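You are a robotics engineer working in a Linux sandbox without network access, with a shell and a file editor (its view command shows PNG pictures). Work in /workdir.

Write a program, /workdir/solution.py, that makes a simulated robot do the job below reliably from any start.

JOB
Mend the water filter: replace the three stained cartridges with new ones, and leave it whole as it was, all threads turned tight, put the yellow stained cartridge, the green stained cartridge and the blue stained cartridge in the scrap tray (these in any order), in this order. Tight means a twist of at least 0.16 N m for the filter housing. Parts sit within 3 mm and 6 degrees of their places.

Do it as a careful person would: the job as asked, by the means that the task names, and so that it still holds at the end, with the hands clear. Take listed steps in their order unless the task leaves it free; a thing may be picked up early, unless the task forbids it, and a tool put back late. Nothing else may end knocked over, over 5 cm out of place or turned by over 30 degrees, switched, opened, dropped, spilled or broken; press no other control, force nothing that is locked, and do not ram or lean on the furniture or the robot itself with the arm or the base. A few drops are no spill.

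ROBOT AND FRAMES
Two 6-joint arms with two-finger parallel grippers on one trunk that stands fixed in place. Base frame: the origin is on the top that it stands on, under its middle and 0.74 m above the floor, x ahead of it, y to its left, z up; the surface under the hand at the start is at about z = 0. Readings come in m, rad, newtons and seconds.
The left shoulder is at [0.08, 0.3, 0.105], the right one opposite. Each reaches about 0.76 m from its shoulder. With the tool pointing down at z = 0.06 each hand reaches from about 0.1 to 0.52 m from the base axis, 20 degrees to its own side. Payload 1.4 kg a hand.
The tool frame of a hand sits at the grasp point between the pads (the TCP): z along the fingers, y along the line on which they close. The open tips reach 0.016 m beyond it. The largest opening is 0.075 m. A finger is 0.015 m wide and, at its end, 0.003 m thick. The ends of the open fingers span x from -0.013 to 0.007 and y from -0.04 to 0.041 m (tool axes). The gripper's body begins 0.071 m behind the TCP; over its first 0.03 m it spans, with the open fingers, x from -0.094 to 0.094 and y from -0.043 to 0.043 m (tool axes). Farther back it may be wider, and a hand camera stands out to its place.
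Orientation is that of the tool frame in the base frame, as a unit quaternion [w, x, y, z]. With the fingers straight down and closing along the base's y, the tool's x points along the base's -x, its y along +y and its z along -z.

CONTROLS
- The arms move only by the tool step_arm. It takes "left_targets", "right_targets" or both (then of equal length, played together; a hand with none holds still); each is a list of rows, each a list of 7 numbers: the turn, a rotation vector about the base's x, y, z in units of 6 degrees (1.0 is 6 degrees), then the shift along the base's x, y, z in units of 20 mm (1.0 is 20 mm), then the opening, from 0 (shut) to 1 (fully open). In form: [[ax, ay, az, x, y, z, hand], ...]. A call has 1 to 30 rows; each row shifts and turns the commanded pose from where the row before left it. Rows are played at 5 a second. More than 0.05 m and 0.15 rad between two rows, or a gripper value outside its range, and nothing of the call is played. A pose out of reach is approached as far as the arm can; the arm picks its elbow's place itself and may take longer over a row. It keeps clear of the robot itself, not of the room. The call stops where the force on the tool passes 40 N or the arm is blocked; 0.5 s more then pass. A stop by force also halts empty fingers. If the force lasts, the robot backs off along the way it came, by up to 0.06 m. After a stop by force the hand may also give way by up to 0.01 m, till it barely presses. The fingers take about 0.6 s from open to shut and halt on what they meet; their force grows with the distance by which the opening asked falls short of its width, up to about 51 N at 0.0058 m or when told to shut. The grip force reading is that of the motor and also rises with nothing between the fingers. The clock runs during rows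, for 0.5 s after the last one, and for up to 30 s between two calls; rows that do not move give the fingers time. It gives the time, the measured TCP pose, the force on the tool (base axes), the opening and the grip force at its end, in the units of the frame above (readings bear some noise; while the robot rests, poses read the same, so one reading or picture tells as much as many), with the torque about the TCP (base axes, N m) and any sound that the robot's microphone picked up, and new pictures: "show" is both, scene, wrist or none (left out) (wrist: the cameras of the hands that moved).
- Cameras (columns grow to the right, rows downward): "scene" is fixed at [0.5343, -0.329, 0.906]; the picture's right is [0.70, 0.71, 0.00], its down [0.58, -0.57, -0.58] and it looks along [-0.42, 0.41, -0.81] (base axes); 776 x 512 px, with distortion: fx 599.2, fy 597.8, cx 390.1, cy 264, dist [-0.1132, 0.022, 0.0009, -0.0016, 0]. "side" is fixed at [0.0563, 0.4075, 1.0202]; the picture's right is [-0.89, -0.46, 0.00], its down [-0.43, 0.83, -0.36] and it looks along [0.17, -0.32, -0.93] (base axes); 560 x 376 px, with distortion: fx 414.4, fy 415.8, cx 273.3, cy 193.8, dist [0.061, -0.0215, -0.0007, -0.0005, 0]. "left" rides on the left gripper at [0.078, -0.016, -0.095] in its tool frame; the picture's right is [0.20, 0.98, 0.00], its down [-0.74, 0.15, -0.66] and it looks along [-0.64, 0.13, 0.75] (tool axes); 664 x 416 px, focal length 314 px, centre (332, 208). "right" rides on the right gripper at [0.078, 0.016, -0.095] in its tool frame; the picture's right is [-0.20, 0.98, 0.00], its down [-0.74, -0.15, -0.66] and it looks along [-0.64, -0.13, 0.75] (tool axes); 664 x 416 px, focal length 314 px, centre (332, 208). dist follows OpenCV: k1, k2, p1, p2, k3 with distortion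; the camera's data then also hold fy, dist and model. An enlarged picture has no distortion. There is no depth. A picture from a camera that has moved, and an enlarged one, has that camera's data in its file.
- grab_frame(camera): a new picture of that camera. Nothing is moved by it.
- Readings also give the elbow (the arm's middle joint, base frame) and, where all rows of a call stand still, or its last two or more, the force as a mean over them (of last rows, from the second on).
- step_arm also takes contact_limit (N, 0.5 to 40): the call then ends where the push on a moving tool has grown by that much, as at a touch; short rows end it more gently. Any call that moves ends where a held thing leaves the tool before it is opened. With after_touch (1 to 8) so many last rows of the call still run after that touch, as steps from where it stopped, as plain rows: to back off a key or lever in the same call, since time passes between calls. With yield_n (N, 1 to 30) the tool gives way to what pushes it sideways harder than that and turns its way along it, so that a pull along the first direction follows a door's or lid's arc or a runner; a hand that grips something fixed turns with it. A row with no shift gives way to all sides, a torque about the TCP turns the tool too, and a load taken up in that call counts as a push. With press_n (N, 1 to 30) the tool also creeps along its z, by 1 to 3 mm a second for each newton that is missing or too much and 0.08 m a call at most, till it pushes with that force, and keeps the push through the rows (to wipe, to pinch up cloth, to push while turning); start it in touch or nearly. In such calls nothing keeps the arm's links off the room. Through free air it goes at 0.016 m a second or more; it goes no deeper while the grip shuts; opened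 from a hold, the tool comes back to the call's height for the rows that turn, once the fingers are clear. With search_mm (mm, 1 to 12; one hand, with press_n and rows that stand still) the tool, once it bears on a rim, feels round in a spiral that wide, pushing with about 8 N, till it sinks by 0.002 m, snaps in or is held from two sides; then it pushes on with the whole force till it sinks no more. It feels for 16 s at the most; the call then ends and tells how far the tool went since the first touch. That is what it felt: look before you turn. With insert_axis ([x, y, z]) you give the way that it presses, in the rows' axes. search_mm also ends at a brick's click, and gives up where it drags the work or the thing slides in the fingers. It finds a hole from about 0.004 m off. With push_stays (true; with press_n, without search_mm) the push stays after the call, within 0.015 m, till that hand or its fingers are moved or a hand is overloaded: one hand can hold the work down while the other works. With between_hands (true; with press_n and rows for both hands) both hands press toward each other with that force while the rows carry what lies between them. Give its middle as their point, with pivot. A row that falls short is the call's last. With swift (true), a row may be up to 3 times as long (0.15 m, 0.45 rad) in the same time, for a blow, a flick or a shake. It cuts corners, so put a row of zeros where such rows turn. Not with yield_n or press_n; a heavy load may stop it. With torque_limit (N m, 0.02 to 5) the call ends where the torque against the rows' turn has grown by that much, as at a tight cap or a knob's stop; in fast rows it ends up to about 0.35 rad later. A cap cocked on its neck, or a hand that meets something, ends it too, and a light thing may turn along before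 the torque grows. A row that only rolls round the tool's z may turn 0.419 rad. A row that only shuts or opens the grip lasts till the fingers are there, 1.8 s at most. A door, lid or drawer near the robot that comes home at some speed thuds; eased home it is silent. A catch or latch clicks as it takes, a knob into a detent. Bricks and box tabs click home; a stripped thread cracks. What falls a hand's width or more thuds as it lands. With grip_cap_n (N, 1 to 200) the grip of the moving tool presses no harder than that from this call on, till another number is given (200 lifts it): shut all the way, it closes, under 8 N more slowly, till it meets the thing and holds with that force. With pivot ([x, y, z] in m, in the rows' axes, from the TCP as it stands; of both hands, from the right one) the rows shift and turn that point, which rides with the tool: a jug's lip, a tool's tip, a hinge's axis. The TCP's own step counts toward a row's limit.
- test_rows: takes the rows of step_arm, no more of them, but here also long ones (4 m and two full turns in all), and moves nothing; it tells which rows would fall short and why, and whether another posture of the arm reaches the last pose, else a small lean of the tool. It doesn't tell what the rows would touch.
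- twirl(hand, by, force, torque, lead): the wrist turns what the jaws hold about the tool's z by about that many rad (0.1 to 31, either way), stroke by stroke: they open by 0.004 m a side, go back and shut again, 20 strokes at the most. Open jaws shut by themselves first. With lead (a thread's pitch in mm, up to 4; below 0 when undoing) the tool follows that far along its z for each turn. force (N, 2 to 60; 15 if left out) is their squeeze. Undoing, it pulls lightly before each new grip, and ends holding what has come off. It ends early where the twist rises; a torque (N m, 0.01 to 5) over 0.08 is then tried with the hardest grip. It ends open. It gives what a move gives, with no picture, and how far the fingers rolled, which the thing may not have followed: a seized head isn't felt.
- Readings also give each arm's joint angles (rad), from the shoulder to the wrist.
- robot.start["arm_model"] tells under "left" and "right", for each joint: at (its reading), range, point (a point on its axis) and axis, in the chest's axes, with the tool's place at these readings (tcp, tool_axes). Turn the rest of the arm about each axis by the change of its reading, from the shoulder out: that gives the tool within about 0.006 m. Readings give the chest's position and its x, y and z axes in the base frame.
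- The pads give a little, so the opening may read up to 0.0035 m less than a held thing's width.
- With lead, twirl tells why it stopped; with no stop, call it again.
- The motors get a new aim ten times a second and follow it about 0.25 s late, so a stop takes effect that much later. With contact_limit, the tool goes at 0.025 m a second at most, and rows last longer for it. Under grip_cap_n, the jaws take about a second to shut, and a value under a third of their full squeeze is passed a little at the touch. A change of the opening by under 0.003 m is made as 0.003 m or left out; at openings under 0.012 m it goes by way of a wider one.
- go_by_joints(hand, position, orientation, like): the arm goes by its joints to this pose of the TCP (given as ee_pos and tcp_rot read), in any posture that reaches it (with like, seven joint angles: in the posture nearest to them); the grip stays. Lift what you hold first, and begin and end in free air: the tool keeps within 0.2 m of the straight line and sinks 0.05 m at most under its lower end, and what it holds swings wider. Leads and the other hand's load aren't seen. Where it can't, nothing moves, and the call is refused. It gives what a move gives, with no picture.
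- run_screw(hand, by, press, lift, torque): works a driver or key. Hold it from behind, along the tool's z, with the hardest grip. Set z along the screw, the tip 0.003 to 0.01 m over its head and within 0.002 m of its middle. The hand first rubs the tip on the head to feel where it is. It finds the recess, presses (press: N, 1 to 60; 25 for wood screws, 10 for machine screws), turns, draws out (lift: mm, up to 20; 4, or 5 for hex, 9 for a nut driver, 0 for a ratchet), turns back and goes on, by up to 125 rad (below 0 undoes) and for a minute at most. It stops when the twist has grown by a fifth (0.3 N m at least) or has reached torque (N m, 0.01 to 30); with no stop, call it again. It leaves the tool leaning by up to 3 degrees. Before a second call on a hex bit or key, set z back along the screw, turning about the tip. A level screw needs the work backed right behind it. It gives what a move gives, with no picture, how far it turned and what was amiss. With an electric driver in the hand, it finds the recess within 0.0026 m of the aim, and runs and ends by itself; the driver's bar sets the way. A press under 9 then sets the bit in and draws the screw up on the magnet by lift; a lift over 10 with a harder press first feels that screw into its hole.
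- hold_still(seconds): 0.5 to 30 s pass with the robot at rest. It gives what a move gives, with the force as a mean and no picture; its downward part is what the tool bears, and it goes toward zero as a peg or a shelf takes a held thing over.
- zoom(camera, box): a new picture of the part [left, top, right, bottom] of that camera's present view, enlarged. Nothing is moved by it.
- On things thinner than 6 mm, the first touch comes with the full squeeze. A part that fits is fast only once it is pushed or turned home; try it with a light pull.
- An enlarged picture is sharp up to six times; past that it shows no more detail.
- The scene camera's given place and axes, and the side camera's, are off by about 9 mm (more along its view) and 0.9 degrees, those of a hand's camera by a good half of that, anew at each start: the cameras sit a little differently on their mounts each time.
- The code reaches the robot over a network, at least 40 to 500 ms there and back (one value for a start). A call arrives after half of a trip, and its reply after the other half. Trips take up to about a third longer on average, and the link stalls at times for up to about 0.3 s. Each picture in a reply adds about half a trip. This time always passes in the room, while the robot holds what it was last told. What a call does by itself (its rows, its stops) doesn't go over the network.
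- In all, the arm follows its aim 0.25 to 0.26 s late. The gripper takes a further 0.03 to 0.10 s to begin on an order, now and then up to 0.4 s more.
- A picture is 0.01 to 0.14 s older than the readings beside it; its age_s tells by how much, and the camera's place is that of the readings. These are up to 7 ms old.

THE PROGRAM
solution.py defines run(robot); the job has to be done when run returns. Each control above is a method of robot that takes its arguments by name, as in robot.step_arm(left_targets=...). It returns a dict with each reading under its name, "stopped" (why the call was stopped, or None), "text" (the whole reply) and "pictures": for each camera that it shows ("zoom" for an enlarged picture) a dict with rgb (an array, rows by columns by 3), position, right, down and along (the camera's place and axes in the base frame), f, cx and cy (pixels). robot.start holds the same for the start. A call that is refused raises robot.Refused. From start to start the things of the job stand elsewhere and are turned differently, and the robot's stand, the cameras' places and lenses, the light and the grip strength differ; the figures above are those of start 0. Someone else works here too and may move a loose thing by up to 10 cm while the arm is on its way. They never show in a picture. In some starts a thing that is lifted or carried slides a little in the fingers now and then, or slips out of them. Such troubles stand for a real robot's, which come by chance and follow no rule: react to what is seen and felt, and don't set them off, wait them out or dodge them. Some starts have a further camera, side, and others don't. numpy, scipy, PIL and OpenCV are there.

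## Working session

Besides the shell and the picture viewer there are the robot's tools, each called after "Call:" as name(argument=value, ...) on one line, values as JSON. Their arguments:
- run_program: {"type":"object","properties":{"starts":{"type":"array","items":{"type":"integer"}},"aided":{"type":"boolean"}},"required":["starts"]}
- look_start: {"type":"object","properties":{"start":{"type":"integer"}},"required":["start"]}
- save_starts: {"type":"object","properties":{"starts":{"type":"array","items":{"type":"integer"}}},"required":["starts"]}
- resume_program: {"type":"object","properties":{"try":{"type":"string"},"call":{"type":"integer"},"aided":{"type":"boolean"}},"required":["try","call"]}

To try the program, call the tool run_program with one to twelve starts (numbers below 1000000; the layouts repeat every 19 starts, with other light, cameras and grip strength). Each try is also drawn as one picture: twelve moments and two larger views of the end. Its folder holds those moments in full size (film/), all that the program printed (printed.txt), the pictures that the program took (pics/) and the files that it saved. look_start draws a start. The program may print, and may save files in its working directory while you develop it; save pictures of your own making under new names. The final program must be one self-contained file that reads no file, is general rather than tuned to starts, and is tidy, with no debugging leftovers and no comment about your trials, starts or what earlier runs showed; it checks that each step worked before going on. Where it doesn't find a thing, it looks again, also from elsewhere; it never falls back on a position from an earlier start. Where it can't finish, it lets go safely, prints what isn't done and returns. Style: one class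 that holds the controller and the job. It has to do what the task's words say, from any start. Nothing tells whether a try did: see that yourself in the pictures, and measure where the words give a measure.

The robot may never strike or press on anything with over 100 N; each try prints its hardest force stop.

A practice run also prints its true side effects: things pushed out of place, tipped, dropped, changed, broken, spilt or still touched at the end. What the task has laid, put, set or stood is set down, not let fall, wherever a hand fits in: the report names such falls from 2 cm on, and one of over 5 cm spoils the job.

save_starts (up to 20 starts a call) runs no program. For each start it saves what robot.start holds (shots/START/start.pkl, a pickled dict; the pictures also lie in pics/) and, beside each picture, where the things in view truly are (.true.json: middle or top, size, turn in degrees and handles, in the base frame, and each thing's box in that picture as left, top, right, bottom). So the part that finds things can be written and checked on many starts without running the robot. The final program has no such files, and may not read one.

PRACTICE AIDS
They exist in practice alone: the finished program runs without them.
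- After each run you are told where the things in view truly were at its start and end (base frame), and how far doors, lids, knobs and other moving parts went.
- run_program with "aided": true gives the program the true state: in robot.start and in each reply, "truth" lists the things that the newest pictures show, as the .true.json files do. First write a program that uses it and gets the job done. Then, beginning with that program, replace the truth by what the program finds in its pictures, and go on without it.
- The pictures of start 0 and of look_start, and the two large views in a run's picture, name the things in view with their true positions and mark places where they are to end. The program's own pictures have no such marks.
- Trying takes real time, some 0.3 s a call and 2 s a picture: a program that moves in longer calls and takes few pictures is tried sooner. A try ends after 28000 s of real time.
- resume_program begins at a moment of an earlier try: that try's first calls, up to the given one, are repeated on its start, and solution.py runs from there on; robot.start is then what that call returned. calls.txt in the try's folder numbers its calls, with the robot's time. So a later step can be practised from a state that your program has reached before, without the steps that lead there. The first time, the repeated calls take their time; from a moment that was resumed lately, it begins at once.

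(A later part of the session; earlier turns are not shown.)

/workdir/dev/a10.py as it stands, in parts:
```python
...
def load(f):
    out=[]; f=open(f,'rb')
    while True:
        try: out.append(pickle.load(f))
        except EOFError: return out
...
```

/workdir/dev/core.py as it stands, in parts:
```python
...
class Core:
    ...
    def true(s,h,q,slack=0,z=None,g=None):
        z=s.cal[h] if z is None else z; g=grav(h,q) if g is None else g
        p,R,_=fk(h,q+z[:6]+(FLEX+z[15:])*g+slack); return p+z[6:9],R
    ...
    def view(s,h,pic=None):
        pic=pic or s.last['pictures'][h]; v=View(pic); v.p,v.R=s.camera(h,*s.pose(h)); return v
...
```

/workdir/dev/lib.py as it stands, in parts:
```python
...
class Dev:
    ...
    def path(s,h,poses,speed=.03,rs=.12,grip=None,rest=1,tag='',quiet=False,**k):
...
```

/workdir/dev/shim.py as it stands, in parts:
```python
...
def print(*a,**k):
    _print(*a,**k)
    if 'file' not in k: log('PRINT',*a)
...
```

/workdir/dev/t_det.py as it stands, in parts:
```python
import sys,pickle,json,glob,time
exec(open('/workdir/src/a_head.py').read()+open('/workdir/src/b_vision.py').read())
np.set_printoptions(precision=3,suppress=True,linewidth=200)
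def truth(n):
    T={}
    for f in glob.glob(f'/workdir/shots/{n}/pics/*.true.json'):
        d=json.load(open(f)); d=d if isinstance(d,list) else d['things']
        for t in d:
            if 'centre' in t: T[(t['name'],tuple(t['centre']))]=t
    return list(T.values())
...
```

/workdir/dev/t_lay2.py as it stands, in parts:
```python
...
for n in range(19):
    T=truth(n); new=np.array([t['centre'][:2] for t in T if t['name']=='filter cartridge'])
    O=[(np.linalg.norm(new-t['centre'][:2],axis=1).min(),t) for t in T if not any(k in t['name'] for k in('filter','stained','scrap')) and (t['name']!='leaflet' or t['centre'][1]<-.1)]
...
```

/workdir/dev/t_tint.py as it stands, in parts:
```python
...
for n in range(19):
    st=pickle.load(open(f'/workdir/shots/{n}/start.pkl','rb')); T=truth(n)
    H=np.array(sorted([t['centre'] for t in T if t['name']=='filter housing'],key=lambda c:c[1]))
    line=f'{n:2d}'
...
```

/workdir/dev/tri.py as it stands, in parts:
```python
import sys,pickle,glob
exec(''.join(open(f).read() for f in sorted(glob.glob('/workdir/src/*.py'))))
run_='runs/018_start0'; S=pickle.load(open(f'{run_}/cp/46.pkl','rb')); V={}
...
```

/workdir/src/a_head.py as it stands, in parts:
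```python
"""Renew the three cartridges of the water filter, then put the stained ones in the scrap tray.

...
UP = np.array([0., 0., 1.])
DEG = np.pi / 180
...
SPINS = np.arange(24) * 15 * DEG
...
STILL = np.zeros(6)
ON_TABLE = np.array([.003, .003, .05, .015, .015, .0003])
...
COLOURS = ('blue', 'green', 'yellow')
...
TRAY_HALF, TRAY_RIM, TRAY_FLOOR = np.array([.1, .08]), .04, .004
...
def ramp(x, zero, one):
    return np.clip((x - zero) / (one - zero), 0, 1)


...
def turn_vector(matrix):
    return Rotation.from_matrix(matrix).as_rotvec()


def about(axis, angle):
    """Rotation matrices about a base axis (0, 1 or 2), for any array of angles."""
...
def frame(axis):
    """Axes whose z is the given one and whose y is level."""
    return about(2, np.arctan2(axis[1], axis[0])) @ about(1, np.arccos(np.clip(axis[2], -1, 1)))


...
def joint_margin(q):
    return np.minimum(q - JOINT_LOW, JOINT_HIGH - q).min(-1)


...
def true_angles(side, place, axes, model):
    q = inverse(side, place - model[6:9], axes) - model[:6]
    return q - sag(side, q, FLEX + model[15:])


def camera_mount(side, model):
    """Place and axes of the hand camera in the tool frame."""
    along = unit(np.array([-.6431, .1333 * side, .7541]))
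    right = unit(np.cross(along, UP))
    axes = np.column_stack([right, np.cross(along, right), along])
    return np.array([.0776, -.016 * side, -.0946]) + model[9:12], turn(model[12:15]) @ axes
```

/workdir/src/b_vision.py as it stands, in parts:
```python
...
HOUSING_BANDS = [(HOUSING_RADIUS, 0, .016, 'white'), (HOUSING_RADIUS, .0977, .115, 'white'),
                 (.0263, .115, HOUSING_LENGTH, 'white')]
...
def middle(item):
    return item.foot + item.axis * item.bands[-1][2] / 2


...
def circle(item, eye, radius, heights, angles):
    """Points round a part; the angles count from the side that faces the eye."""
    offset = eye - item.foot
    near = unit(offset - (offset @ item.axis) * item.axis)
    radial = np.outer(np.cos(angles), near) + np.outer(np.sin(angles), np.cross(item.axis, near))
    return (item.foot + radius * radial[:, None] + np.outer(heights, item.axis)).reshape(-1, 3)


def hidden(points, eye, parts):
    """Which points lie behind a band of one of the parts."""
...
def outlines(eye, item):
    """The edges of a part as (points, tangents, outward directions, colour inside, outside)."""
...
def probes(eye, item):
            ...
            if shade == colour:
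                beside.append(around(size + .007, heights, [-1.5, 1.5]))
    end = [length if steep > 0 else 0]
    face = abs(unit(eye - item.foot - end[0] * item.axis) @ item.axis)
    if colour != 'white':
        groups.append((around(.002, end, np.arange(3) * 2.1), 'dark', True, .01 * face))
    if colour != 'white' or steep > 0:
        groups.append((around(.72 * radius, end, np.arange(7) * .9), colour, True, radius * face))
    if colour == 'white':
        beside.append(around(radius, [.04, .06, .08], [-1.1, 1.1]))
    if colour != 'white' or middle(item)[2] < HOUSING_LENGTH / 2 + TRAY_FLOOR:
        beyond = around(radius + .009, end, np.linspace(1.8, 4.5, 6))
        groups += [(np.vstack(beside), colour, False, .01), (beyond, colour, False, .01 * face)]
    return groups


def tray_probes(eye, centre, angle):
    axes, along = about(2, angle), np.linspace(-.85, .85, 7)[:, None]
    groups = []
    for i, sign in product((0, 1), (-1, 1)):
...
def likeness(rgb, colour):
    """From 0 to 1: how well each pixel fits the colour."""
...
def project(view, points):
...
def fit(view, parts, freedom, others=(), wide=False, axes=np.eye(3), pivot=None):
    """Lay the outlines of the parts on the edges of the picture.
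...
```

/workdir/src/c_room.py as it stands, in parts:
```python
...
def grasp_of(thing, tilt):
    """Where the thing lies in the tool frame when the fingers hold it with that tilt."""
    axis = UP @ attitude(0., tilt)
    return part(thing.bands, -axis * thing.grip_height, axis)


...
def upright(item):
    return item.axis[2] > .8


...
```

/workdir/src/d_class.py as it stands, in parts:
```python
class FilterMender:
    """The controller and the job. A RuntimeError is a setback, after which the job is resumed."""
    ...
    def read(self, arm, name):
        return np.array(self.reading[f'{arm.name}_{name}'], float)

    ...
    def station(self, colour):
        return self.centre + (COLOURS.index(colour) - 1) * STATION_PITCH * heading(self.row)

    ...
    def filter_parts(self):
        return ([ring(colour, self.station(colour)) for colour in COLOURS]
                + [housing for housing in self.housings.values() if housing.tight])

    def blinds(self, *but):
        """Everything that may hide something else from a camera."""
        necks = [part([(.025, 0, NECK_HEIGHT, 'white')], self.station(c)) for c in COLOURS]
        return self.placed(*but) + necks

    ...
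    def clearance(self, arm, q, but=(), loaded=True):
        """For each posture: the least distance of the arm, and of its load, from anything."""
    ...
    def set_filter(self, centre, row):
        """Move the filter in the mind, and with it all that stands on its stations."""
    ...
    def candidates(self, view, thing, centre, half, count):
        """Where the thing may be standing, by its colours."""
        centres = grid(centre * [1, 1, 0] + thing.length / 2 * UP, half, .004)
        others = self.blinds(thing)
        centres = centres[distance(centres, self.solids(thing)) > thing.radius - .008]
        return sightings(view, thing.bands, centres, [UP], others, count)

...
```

View /tmp/m.png

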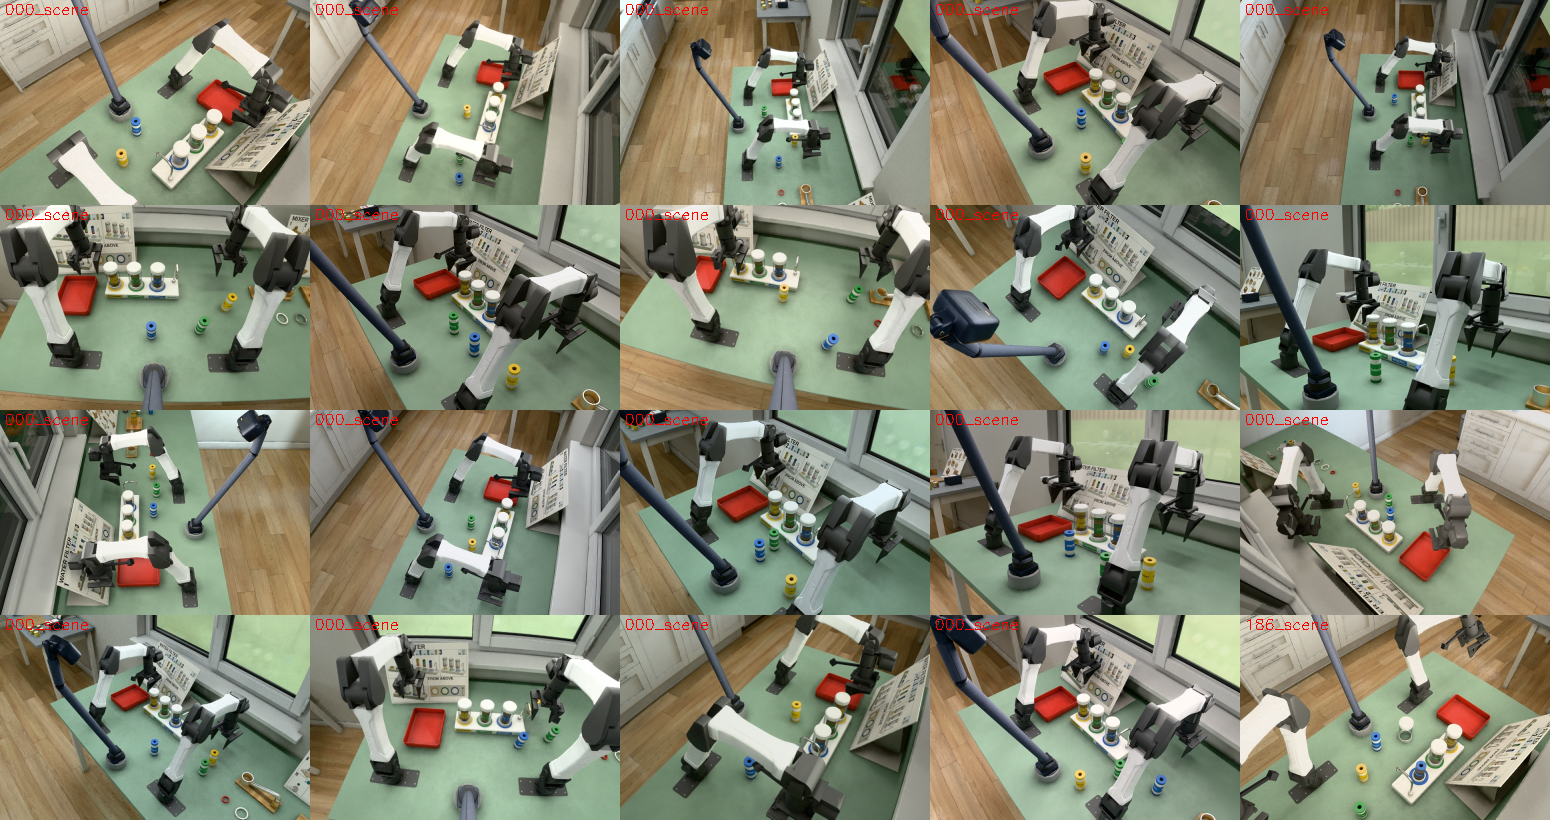

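```bash
cd /workdir && python - <<'E'
import re
p='src/b_vision.py'; s=open(p).read()
s=s.replace("""    if colour == 'white':
        return ramp(saturation, .28, .16) * ramp(value, .22, .4)
""","""    greenness = rgb @ [-1.5, 3, -1.5] / (rgb.sum(-1) + 1)
    if colour == 'white':
        return ramp(saturation, .28, .16) * ramp(value, .22, .4) * ramp(greenness, .15, .1)
    if colour == 'table':
        return ramp(greenness, .07, .12) * ramp(saturation, .55, .4)
""")
s=s.replace("""        groups += [(np.vstack(beside), colour, False, .01), (beyond, colour, False, .01 * face)]
    return groups
""","""        groups += [(np.vstack(beside), colour, False, .01), (beyond, colour, False, .01 * face)]
    if colour == 'white' and item.foot[2] < TRAY_FLOOR and upright(item):
        groups += [(around(.038, [0], first + np.arange(5) * .4), 'table', True, .01)
                   for first in (-2.8, -.8, 1.2)]
        groups.append((around(.003, [.016], np.arange(3) * 2.1), 'table', True, .04 * (steep - .6)))
    return groups
""")
open(p,'w').write(s)
E
cat > dev/off.py <<'E'
"""offline harness: exec(open('/workdir/dev/off.py').read())"""
import sys,pickle,json,glob,time
exec(''.join(open(f).read() for f in sorted(glob.glob('/workdir/src/*.py'))))
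np.set_printoptions(precision=2,suppress=True,linewidth=220)
def truth(n):
    T={}
    for f in glob.glob(f'/workdir/shots/{n}/pics/*.true.json'):
        d=json.load(open(f)); d=d if isinstance(d,list) else d['things']
        for t in d:
            if 'centre' in t: T[(t['name'],tuple(t['centre']))]=t
    return list(T.values())
def start(n): return pickle.load(open(f'/workdir/shots/{n}/start.pkl','rb'))
def mender(n):
    m=FilterMender(Record(start=start(n))); T=truth(n)
    H=np.array(sorted([t['centre'] for t in T if t['name']=='filter housing'],key=lambda c:c[1]))
    m.set_filter(H[1],np.arctan2(*(H[2]-H[0])[1::-1]))
    for t in (*m.housings.values(),*m.stained.values()): t.foot,t.site,t.seated=m.station(t.colour),'station',True
    for t,c in zip(m.new.values(),[t['centre'] for t in T if t['name']=='filter cartridge']): t.foot,t.site=np.array([c[0],c[1],0.]),'table'
    tr=[t for t in T if t['name']=='scrap tray'][0]
    m.tray=Record(centre=np.array([*tr['centre'][:2],0.]),angle=tr['yaw']*DEG)
    return m
def checkpoint(path,n=0):
    m=FilterMender(Record(start=start(n))); vars(m).update(pickle.load(open(path,'rb')))
    for t in m.housings.values(): t.bands=HOUSING_BANDS
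    return m
def replay(path):
    vv,parts,freedom,others,wide,a,k=pickle.load(open(path,'rb'))
    png=vv.pop('png')
    if png is None: png=pickle.load(open(path[:-5]+'0.pkl','rb'))[0]['png']
    return Record(**vv,maps={},rgb=np.float32(cv2.imdecode(png,1))),parts,freedom,others,wide,a,k
def overlay(view,parts,others=()):
    im=cv2.cvtColor(np.uint8(view.rgb),cv2.COLOR_RGB2BGR)
    for it in parts:
        for e in outlines(view.eye,it):
            hid=hidden(e[0],view.eye,[*parts,*others,*view.blinds])
            for p,h in zip(project(view,e[0]),hid):
                if abs(p).max()<3000: cv2.circle(im,(int(p[0]*8),int(p[1]*8)),8,(90,90,90) if h else (255,0,255),-1,cv2.LINE_AA,3)
    return im
E
cat > /tmp/t1.py <<'E'
exec(open('/workdir/dev/off.py').read())
m=checkpoint('/workdir/runs/019_start0/cp/151.pkl'); h=m.housings['blue']; print(h.foot)
ims=[]
for c in (146,148,150):
    v=replay(f'/workdir/runs/019_start0/fits/{c:04d}_0.pkl')[0]
    t0=time.time(); C=m.candidates(v,h,middle(h),.14,3)
    print(c,[(round(s,2),g.foot*1e3) for s,g in C],time.time()-t0)
    for g in [h]+[g for s,g in C]:
      for w in (False,True):
        r=fit(v,[g],ON_TABLE,m.blinds(h),w); print('   ',w,r.edges,round(r.share,2),round(r.score,2),r.parts[0].foot*1e3)
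    ims.append(np.hstack([cv2.cvtColor(np.uint8(255*likeness(v.rgb,k)),cv2.COLOR_GRAY2BGR) for k in('white','table')]))
cv2.imwrite('/tmp/m.png',np.vstack(ims[:2]))
for nm in ('186_scene','187_side'):
    p=json.load(open(f'/workdir/runs/019_start0/pics/{nm}.json')); print(p.keys())
E
python /tmp/t1.py
```

```text
[0.18 0.1  0.  ]
146 [(np.float64(0.87), array([179.02,  99.69,   0.  ])), (np.float64(0.81), array([211.02,  59.69,   0.  ])), (np.float64(0.78), array([239.02,  95.69,   0.  ]))] 0.14469385147094727
    False 101 0.88 0.86 [180.28 100.11   0.93]
    True 101 0.88 0.86 [180.28 100.11   0.93]
    False 99 0.86 0.86 [180.29 100.16   0.06]
    True 99 0.86 0.86 [180.3  100.16   0.06]
    False 16 0.14 0.76 [221.17  58.12  -0.02]
    True 19 0.17 0.76 [220.21  60.18  -0.01]
    False 22 0.19 0.66 [235.    99.95  -0.01]
    True 24 0.21 0.72 [233.25  65.64   0.  ]
148 [(np.float64(1.0), array([175.02,  95.69,   0.  ])), (np.float64(0.82), array([279.02, 171.69,   0.  ])), (np.float64(0.75), array([259.02, 119.69,   0.  ]))] 0.11820363998413086
    False 89 0.84 0.95 [175.62 100.98   0.82]
    True 89 0.84 0.95 [175.62 100.98   0.82]
    False 92 0.87 0.95 [175.02 101.27  -0.02]
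    True 92 0.87 0.95 [175.02 101.26  -0.02]
    False 5 0.19 0.72 [280.79 173.6    0.  ]
    True 9 0.23 0.75 [284.41 166.87  -0.  ]
    False 7 0.07 0.65 [259.67 118.48   0.  ]
    True 7 0.09 0.66 [255.36 139.05  -0.01]
150 [(np.float64(0.84), array([179.02, 103.69,   0.  ])), (np.float64(0.74), array([219.02,  63.69,   0.  ])), (np.float64(0.71), array([135.02,  99.69,   0.  ]))] 0.07003641128540039
    False 82 0.71 0.81 [175.97 101.56   0.85]
    True 81 0.7 0.8 [175.65 101.5    0.86]
    False 84 0.73 0.8 [175.85 102.02  -0.01]
    True 84 0.73 0.8 [175.85 102.02  -0.01]
    False 20 0.22 0.56 [223.45  60.3    0.03]
    True 10 0.1 0.62 [214.64  68.81   0.  ]
    False 11 0.15 0.57 [138.13  98.85  -0.01]
    True 84 0.73 0.8 [175.49 101.95  -0.  ]
dict_keys(['position', 'right', 'down', 'along', 'f', 'cx', 'cy', 'fy', 'dist', 'model', 'age_s'])
dict_keys(['position', 'right', 'down', 'along', 'f', 'cx', 'cy', 'fy', 'dist', 'model', 'age_s'])
```

View /tmp/m.png

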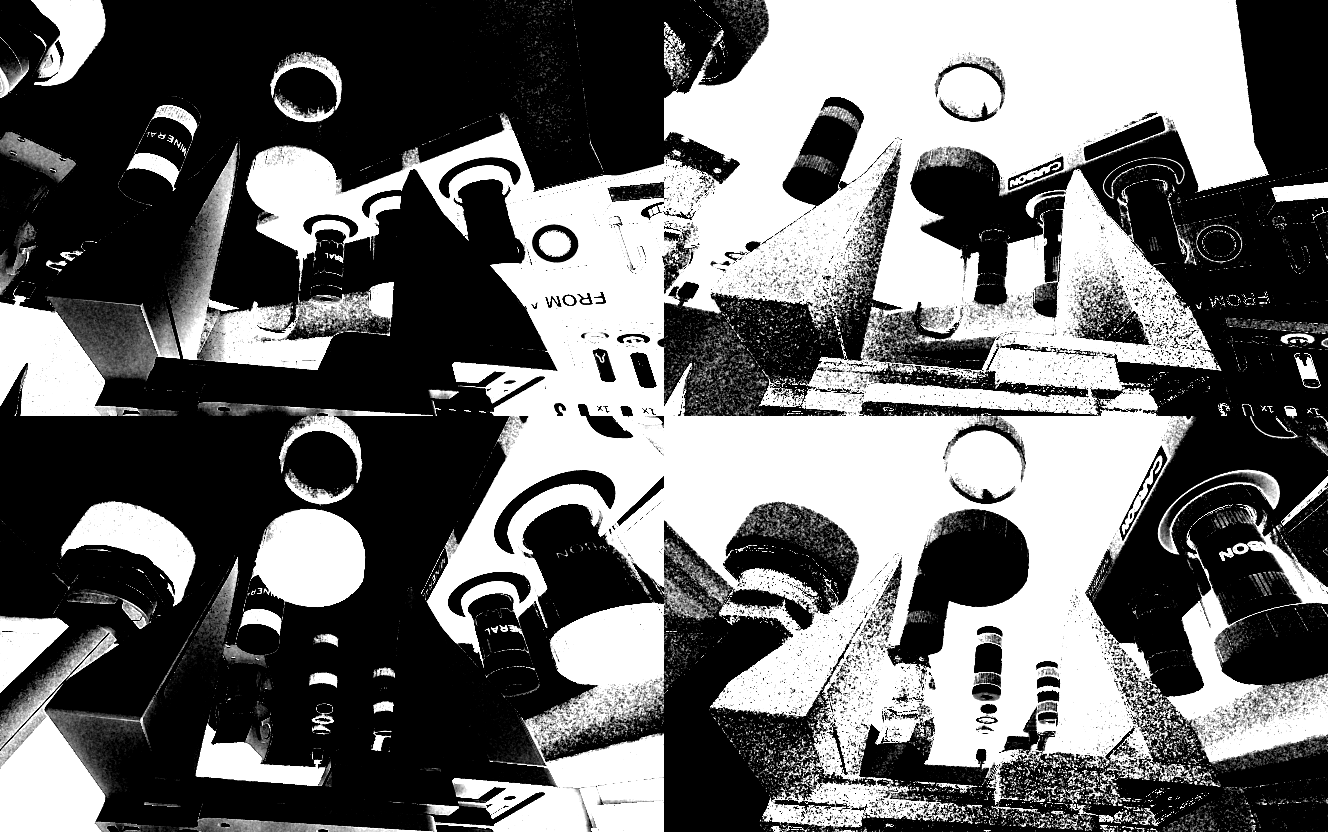

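```bash
cd /workdir && cat > /tmp/t1.py <<'E'
exec(open('/workdir/dev/off.py').read())
m=checkpoint('/workdir/runs/019_start0/cp/151.pkl'); h=m.housings['blue']; print(h.foot*1e3)
arm=m.arms[0]; print(arm.model[:6]/DEG,arm.model[6:12]*1e3,arm.model[12:15]/DEG,arm.model[15:]*1e3)
for s in arm.sights: print(s[0])
for c in (134,140,146,148,150):
    v=replay(f'/workdir/runs/019_start0/fits/{c:04d}_0.pkl')[0]
    v.doubt=(1*DEG,.005)
    parts=m.filter_parts()
    r=fit(v,parts,STILL,m.blinds(*parts),True)
    eye,opt=camera_mount(1,arm.model); R=v.axes@opt.T; q=true_angles(1,v.eye-R@eye,R,arm.model)
    print(c,q,r.edges,round(r.share,2),(r.view.eye-v.eye)*1e3,turn_vector(r.view.axes@v.axes.T)/DEG)
    if c>140: print('   ',fit(r.view.__class__(**{**vars(r.view),'doubt':(1e-4,1e-4)}),[h],ON_TABLE,m.blinds(h),True).parts[0].foot*1e3)
E
python /tmp/t1.py; grep -n "model\|fit n6" runs/018_start0/log.txt | head -30 | cut -c1-200; sed -n 168,184p runs/019_start0/calls.txt | cut -c1-200
```

```text
[175.46  99.32   0.88]
[ 0.38  0.07 -0.25 -2.71  0.73 -2.49] [-7.68 -4.73  3.63 -0.32  1.6  -4.3 ] [-0.7  -0.77 -0.41] [-0.42 -0.22 -0.25]
[ 0.85 -0.02  1.45  1.45  1.66  0.34]
[ 0.12 -0.33  1.89  1.35  1.16 -0.97]
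[ 0.41 -0.44  2.    1.14  1.53 -0.  ]
[ 1.05 -0.16  1.75  1.34  2.14  1.17]
[ 1.   -0.6   2.05  1.19  1.92  0.56]
[ 0.33 -0.26  1.86  1.38  1.45 -0.45]
134 [ 0.92 -0.01  1.62  1.25  1.71  0.48] 284 0.88 [-0.62 -0.22 -0.76] [ 0.07 -0.23  0.02]
140 [ 1.   -0.49  2.1   1.05  1.54  0.  ] 213 0.81 [ 0.91  0.28 -0.69] [ 0.39 -0.23 -0.19]
146 [ 0.97 -0.55  2.09  1.34  1.58  0.14] 192 0.85 [-1.63  0.19 -1.15] [ 0.4   0.35 -0.22]
    [175.69 102.74   0.76]
148 [ 0.88 -0.3   1.95  1.33  1.36 -0.76] 178 0.87 [ 1.17 -0.46  0.36] [ 0.49 -0.27 -0.32]
    [176.68 102.92   0.76]
150 [ 1.08 -0.25  1.9   1.41  1.72  0.99] 216 0.85 [ 0.61  0.08 -0.59] [ 0.07 -0.07  0.03]
    [175.67 102.08   0.84]
7:   9  fit n6 w1 edges 335 share 0.79 score 0.98 d=[3.4 3.8 0. ] cam [ -0.2  -0.5 -15.4] [ 0.7 -0.1  0. ]
8:  10  fit n6 w1 edges 371 share 0.82 score 0.94 d=[0.2 5.4 0. ] cam [-0.2 -0.9  2.5] [ 0.5 -0.1 -0. ]
12:  12  fit n6 w1 edges 369 share 0.89 score 0.95 d=[0. 0. 0.] cam [-0.9 -5.1  5.2] [-1.  -3.8 -1.8]
13:  12  model [-0.2 -0.7 -0.7 -2.2  0.4  1. ] [-12.6   0.2   2.1  -7.1   3.8   0.9] [-1.2 -0.3  3.5] [-0.1 -0.3 -0. ] [-98.1 -71.3  95.6 -49.5]
15:  14  fit n6 w1 edges 334 share 0.82 score 0.95 d=[0. 0. 0.] cam [ 8.5  4.5 -0.4] [-0.3  0.9 -0.4]
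16:  14  model [ 0.5 -0.  -0.5 -2.5  0.8 -2.3] [-8.  -4.   2.9 -0.7  1.7 -4.3] [-0.7 -0.6 -0.4] [ 0.1 -0.3  0. ] [-98.3 -71.3  81.8 -38.7]
18:  16  fit n6 w1 edges 323 share 0.88 score 0.96 d=[0. 0. 0.] cam [ 0.2 -0.2 -0.5] [-0.1  0.   0.2]
19:  16  model [ 0.7 -0.3 -0.2 -2.7  0.9 -2.1] [-6.9 -3.5  3.5 -0.7  1.5 -4.4] [-0.7 -0.6 -0.4] [ 0.3 -0.1 -0.2] [-97.9 -71.3  81.9 -38.6]
21:  18  fit n6 w1 edges 334 share 0.89 score 0.95 d=[0. 0. 0.] cam [-0.5 -1.3 -1.9] [ 0.4 -0.2  0.2]
22:  18  model [ 0.5 -0.  -0.3 -2.6  0.8 -2.3] [-7.9 -4.2  3.4 -0.4  1.5 -4.2] [-0.7 -0.8 -0.4] [ 0.3 -0.3 -0.7] [-98.3 -71.3  81.9 -38.6]
24:  20  fit n6 w1 edges 344 share 0.87 score 0.93 d=[0. 0. 0.] cam [ 0.2  0.6 -1.9] [ 0.1 -0.2 -0.5]
25:  20  model [ 0.3  0.1  0.1 -2.9  0.8 -2.5] [-8.3 -4.8  4.6 -0.4  1.7 -4.2] [-0.7 -0.7 -0.4] [-0.4 -0.5 -0.9] [-98.3 -71.3  81.9 -38.6]
27:  22  fit n6 w1 edges 291 share 0.87 score 0.94 d=[0. 0. 0.] cam [ 1.  -0.1  1. ] [-0.1 -0.  -0.1]
28:  22  model [ 0.4  0.1 -0.3 -2.7  0.7 -2.5] [-7.7 -4.7  3.6 -0.3  1.6 -4.3] [-0.7 -0.8 -0.4] [-0.4 -0.2 -0.2] [-98.3 -71.3  81.9 -38.6]
33:  26  fit n6 w1 edges 287 share 0.87 score 0.93 d=[0. 0. 0.] cam [ 7.2 -5.8  3.8] [-1.5 -0.1 -0.8]
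34:  26  model [-0.4  0.   0.1  1.4  0.7  0.1] [ 4.9 -0.6  3.8 -1.2 -0.1 -1.5] [-0.  -0.1  0.2] [0.  0.1 0. ] [-90.3 -31.1  91.7 -64.1]
36:  28  fit n6 w1 edges 314 share 0.84 score 0.95 d=[0. 0. 0.] cam [-2.1  1.3  0.5] [-0.1 -0.9  0.2]
37:  28  model [-1.7 -0.5 -1.3  3.4  1.  -2.7] [-6.4  9.4 -6.6 -6.2 -2.3  2.8] [-0.3  0.3  1.4] [-1.3 -0.7  1.8] [-89.8 -30.9 103.  -72.1]
39:  30  fit n6 w1 edges 307 share 0.83 score 0.92 d=[0. 0. 0.] cam [-1.8 -1.1  0.9] [ 0.1  0.2 -0.3]
40:  30  model [ 0.  -1.2  0.5  1.8  0.8 -0.3] [ 8.6  3.1 -1.2 -1.8  1.7 -1.8] [0.6 0.2 0.7] [ 0.  -0.2 -0.7] [-89.4 -30.9  91.6 -64.1]
42:  32  fit n6 w1 edges 345 share 0.86 score 0.95 d=[0. 0. 0.] cam [-1.2  0.9  0.1] [-0.1  0.1 -0. ]
43:  32  model [-0.2 -1.4  0.6  2.   0.8 -0.4] [ 8.   5.1 -2.2 -1.7  1.5 -2. ] [0.5 0.3 0.6] [ 0.1 -0.5 -0.5] [-89.3 -30.9  91.6 -64.1]
45:  34  fit n6 w1 edges 201 share 0.80 score 0.87 d=[0. 0. 0.] cam [ 1.1 -1.9  1.6] [-0.2  0.1  0.1]
46:  34  model [-0.3 -0.7  0.5  1.5  0.8 -0.2] [ 5.5  1.9  0.7 -2.3  1.1 -1.3] [0.4 0.3 0.3] [-0.3 -0.4 -0.7] [-91.1 -31.2  91.7 -64.1]
48:  37  fit n6 w1 edges 341 share 0.84 score 0.93 d=[0. 0. 0.] cam [ 0.1 -1.5 -1. ] [-0.1 -0.1 -0. ]
49:  37  model [-0.3 -0.6  0.   1.8  0.8 -0.3] [ 4.9  1.6 -0.3 -2.4  0.9 -1. ] [0.4 0.3 0.3] [-0.2 -0.2 -0.4] [-91.1 -31.2  92.1 -64.1]
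168 335.1 s grab_frame
169 335.2 s grab_frame
170 337.1 s zoom
171 337.4 s zoom
172 337.7 s zoom
173 341.0 s step_arm
174 344.0 s step_arm
175 344.2 s grab_frame
176 344.4 s grab_frame
177 346.1 s zoom
178 346.5 s zoom
179 346.8 s zoom
180 350.3 s step_arm
181 353.5 s step_arm
182 353.6 s grab_frame
183 353.8 s grab_frame
184 355.6 s zoom
```

```bash
cd /workdir && cat > /tmp/t2.py <<'E'
exec(open('/workdir/dev/off.py').read())
np.set_printoptions(precision=0)
for n in map(int,sys.argv[1:]):
    m=mender(n); print('layout',n,m.centre*1e3,m.row/DEG)
    for c in COLOURS:
        h=m.housings[c]
        for arm in m.arms:
            for tilt in np.array([0,8,15,25,35])*DEG:
                g=grasp_of(h,tilt); axes=about(2,SPINS-np.pi)@frame(g.axis).T; place=h.foot-axes@g.foot
                az=np.round(np.arctan2(-axes[:,1,1],axes[:,0,1])/DEG)
                q=true_angles(arm.side,place+np.outer([0,.05],UP)[:,None],axes,arm.model); jm=joint_margin(q)
                room=m.clearance(arm,q[0],[h],False)
                if (jm[0]>.05).any(): print(c[0],arm.name[0],f'{tilt/DEG:2.0f}',' '.join('  .' if j<.05 else f'{r*1e3:3.0f}' if j2>.05 else f'{r*1e3:2.0f}*' for j,j2,r in zip(jm[0],jm[1],room)))
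E
python /tmp/t2.py 0 14
```

```text
layout 0 [345.  92.  34.] 90.0
b l  8   .   .   .   .   .   .   .   .   .   .   .   .   .   .   .   .   .   .   .   . 15* 15* 10*   .
b l 15  6*  6*   .   .   .   .   .   .   .   .   .   .   .   .   .   .   . 15* 15* 15* 15* 15* 13*  8*
b l 25   6  5*  6*   .   .   .   .   .   .   .   .   .   .   .   .   . 15* 15*  15  15  15  15  15   9
b l 35   6   4  4*   .   .   .   .   .   .   .   .   .   .   .   .   .  7*   0   0   7  16  16  14  11
b r  8   .  6* 11* 15* 15* 15* 15*   .   .   .   .   .   .   .   .   .   .   .   .   .   .   .   .   .
b r 15  6*  6*  8* 15* 15* 15* 15* 15* 15*   .   .   .   .   .   .   .   .   .   .   .   .   .   .  8*
b r 25   6   5   6  10  10  12  15 15* 15*   .   .   .   .   .   .   .   .   .   .   .   .   . 15*  9*
b r 35   6   4   4   4   6   9  16  14  8*   .   .   .   .   .   .   .   .   .   .   .   .   . 14*  11
g l  0   .   . 15* 15* 15* 15* 15* 15*   .   .   .   .   . 14* 15* 15* 15* 15*   .   .   .   .   .   .
g l  8 14* 15* 15* 15* 15* 15*   .   .   .   .   .   .   .   . 15* 15* 15* 15* 15* 15* 15* 15* 15* 15*
g l 15  13  15 15* 15* 15*   .   .   .   .   .   .   .   .   .   .   . 15* 15* 15*  15  15  15  15  15
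g l 25  13  15  15 15*   .   .   .   .   .   .   .   .   .   .   .   . 15* 15*  15  15  15  15  15  15
g l 35  14  12  14 16*   .   .   .   .   .   .   .   .   .   .   .   .  7*   0   0   7  16  16  14  12
g r 25   . 15* 15* 15* 15* 15* 15* 15*   .   .   .   .   .   .   .   .   .   .   .   .   .   .   .   .
g r 35 14*  12  14  16  16   7   0  0*  7*   .   .   .   .   .   .   .   .   .   .   .   .   .   .   .
y l  0   .   .   . 15* 15* 15* 15* 15* 15* 15* 15* 14* 14* 15* 15* 15* 15* 15* 15*   .   .   .   .   .
y l  8  14 15* 15* 15* 15* 15* 15*   .   .   .   .   .   .   .   . 15* 15* 15* 15* 15* 15*  15  15  15
y l 15  14  15  15 15* 15* 15*   .   .   .   .   .   .   .   .   .   . 15* 15* 15*  15  15  15  15  15
y l 25  14  15  15  15 15*   .   .   .   .   .   .   .   .   .   .   .   . 15*  15  15  15  15  15  15
y l 35  14  12  14  16  7*   .   .   .   .   .   .   .   .   .   .   .   . 16*  16  16  16  16  16  16
y r 35   .   .   .   . 16*   .   .   .   .   .   .   .   .   .   .   .   .   .   .   .   .   .   .   .
layout 14 [274.  -2.  34.] 44.787005518288574
b l  0 11*   .   .   .   .   .   .   .   .   .   .   .   .   .   . 15*   .   .   .   .   .   .   .   .
b l  8 15*   .   .   .   .   .   .   .   .   .   .   .   .   .   . 15* 15* 15* 15* 10*  7*  6*  6* 11*
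b l 15 15*   .   .   .   .   .   .   .   .   .   .   .   .   . 15* 15* 15* 15*  15  12   8   6  6*  8*
b l 25 10*   .   .   .   .   .   .   .   .   .   .   .   .   . 15* 15*  15  15  15  15   9   6   5   6
b l 35   4   .   .   .   .   .   .   .   .   .   .   .   .   .  0*   0   8  16  16  14  11   6   4   4
b r  0 11*   .   .   .   .   .   .   .  5*  6*  7* 14* 15* 15* 15* 15* 15* 15* 15* 15*  9*  6*  5*  5*
b r  8 15*  15  15  15  15  15  15 13*  8*  6*  6*  7*   .   .   .   .   .   .   .   .  7*  6*  6* 11*
b r 15  15  15  15  15  15  15  15  11   7  6*  6* 10*   .   .   .   .   .   .   .   .   .  6*  6*  8*
b r 25  10  10  12  15  15  15  12   8   5  6*  6*   .   .   .   .   .   .   .   .   .   .   .  5*  6*
b r 35   4   5   9  16  13   8   5   4   4  4*   .   .   .   .   .   .   .   .   .   .   .   .  4*  4*
g l  0   . 15* 15* 15*   .   .   .   .   .   .   .   .   . 15* 15* 15* 15*   .   .   .   .   .   .   .
g l  8 15* 15* 15* 15*   .   .   .   .   .   .   .   .   .   . 15* 15* 15* 15* 15* 15* 15* 14* 15* 15*
g l 15 15* 15* 15*   .   .   .   .   .   .   .   .   .   .   .   . 15* 15* 15*  15  15  15  13  15  15
g l 25  15 15* 15*   .   .   .   .   .   .   .   .   .   .   .   . 15*  15  15  15  15  15  14  15  15
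g l 35  16   7  0*   .   .   .   .   .   .   .   .   .   .   .   .  0*   8  16  16  14  12  14  12  14
g r  0   .   .   .   .   .   .   .   . 14* 14* 14* 15*   .   .   .   .   .   .   .   . 14* 14* 14* 15*
g r  8 15* 15* 15* 15* 15* 15* 15* 15* 15* 13* 15*   .   .   .   .   .   .   .   .   .   . 14* 15* 15*
g r 15 15*  15  15  15  15  15  15 15* 15* 13*   .   .   .   .   .   .   .   .   .   .   .   . 15* 15*
g r 25  15  15  15  15  15  15  15  15  13  6*   .   .   .   .   .   .   .   .   .   .   .   . 15* 15*
g r 35  16  16   7   0   0   7  16  14  -0 -8*   .   .   .   .   .   .   .   .   .   .   .   . 12*  14
y l  0   .   . 15* 15* 15* 15*   .   .   .   .   .   .   .   . 15* 15* 15* 15*   .   .   .   .   .   .
y l  8 15* 15* 15* 15* 15*   .   .   .   .   .   .   .   .   .   . 15* 15* 15* 15* 15* 15* 14* 15* 15*
y l 15  15 15* 15* 15*   .   .   .   .   .   .   .   .   .   .   .   . 15* 15* 15*  15  15  14  15  15
y l 25  15  15 15* 15*   .   .   .   .   .   .   .   .   .   .   .   . 15*  15  15  15  15  14  15  15
y l 35  16   7   0  0*   .   .   .   .   .   .   .   .   .   .   .   . 16*  16  16  16  16  14  12  14
y r 15   .   . 15* 15* 15* 15*   .   .   .   .   .   .   .   .   .   .   .   .   .   .   .   .   .   .
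y r 25 15* 15*  15  15  15  15 15* 15*   .   .   .   .   .   .   .   .   .   .   .   .   .   .   .   .
y r 35  16  16   7   0   0   7  16  14 -0*   .   .   .   .   .   .   .   .   .   .   .   .   .   . 14*
```

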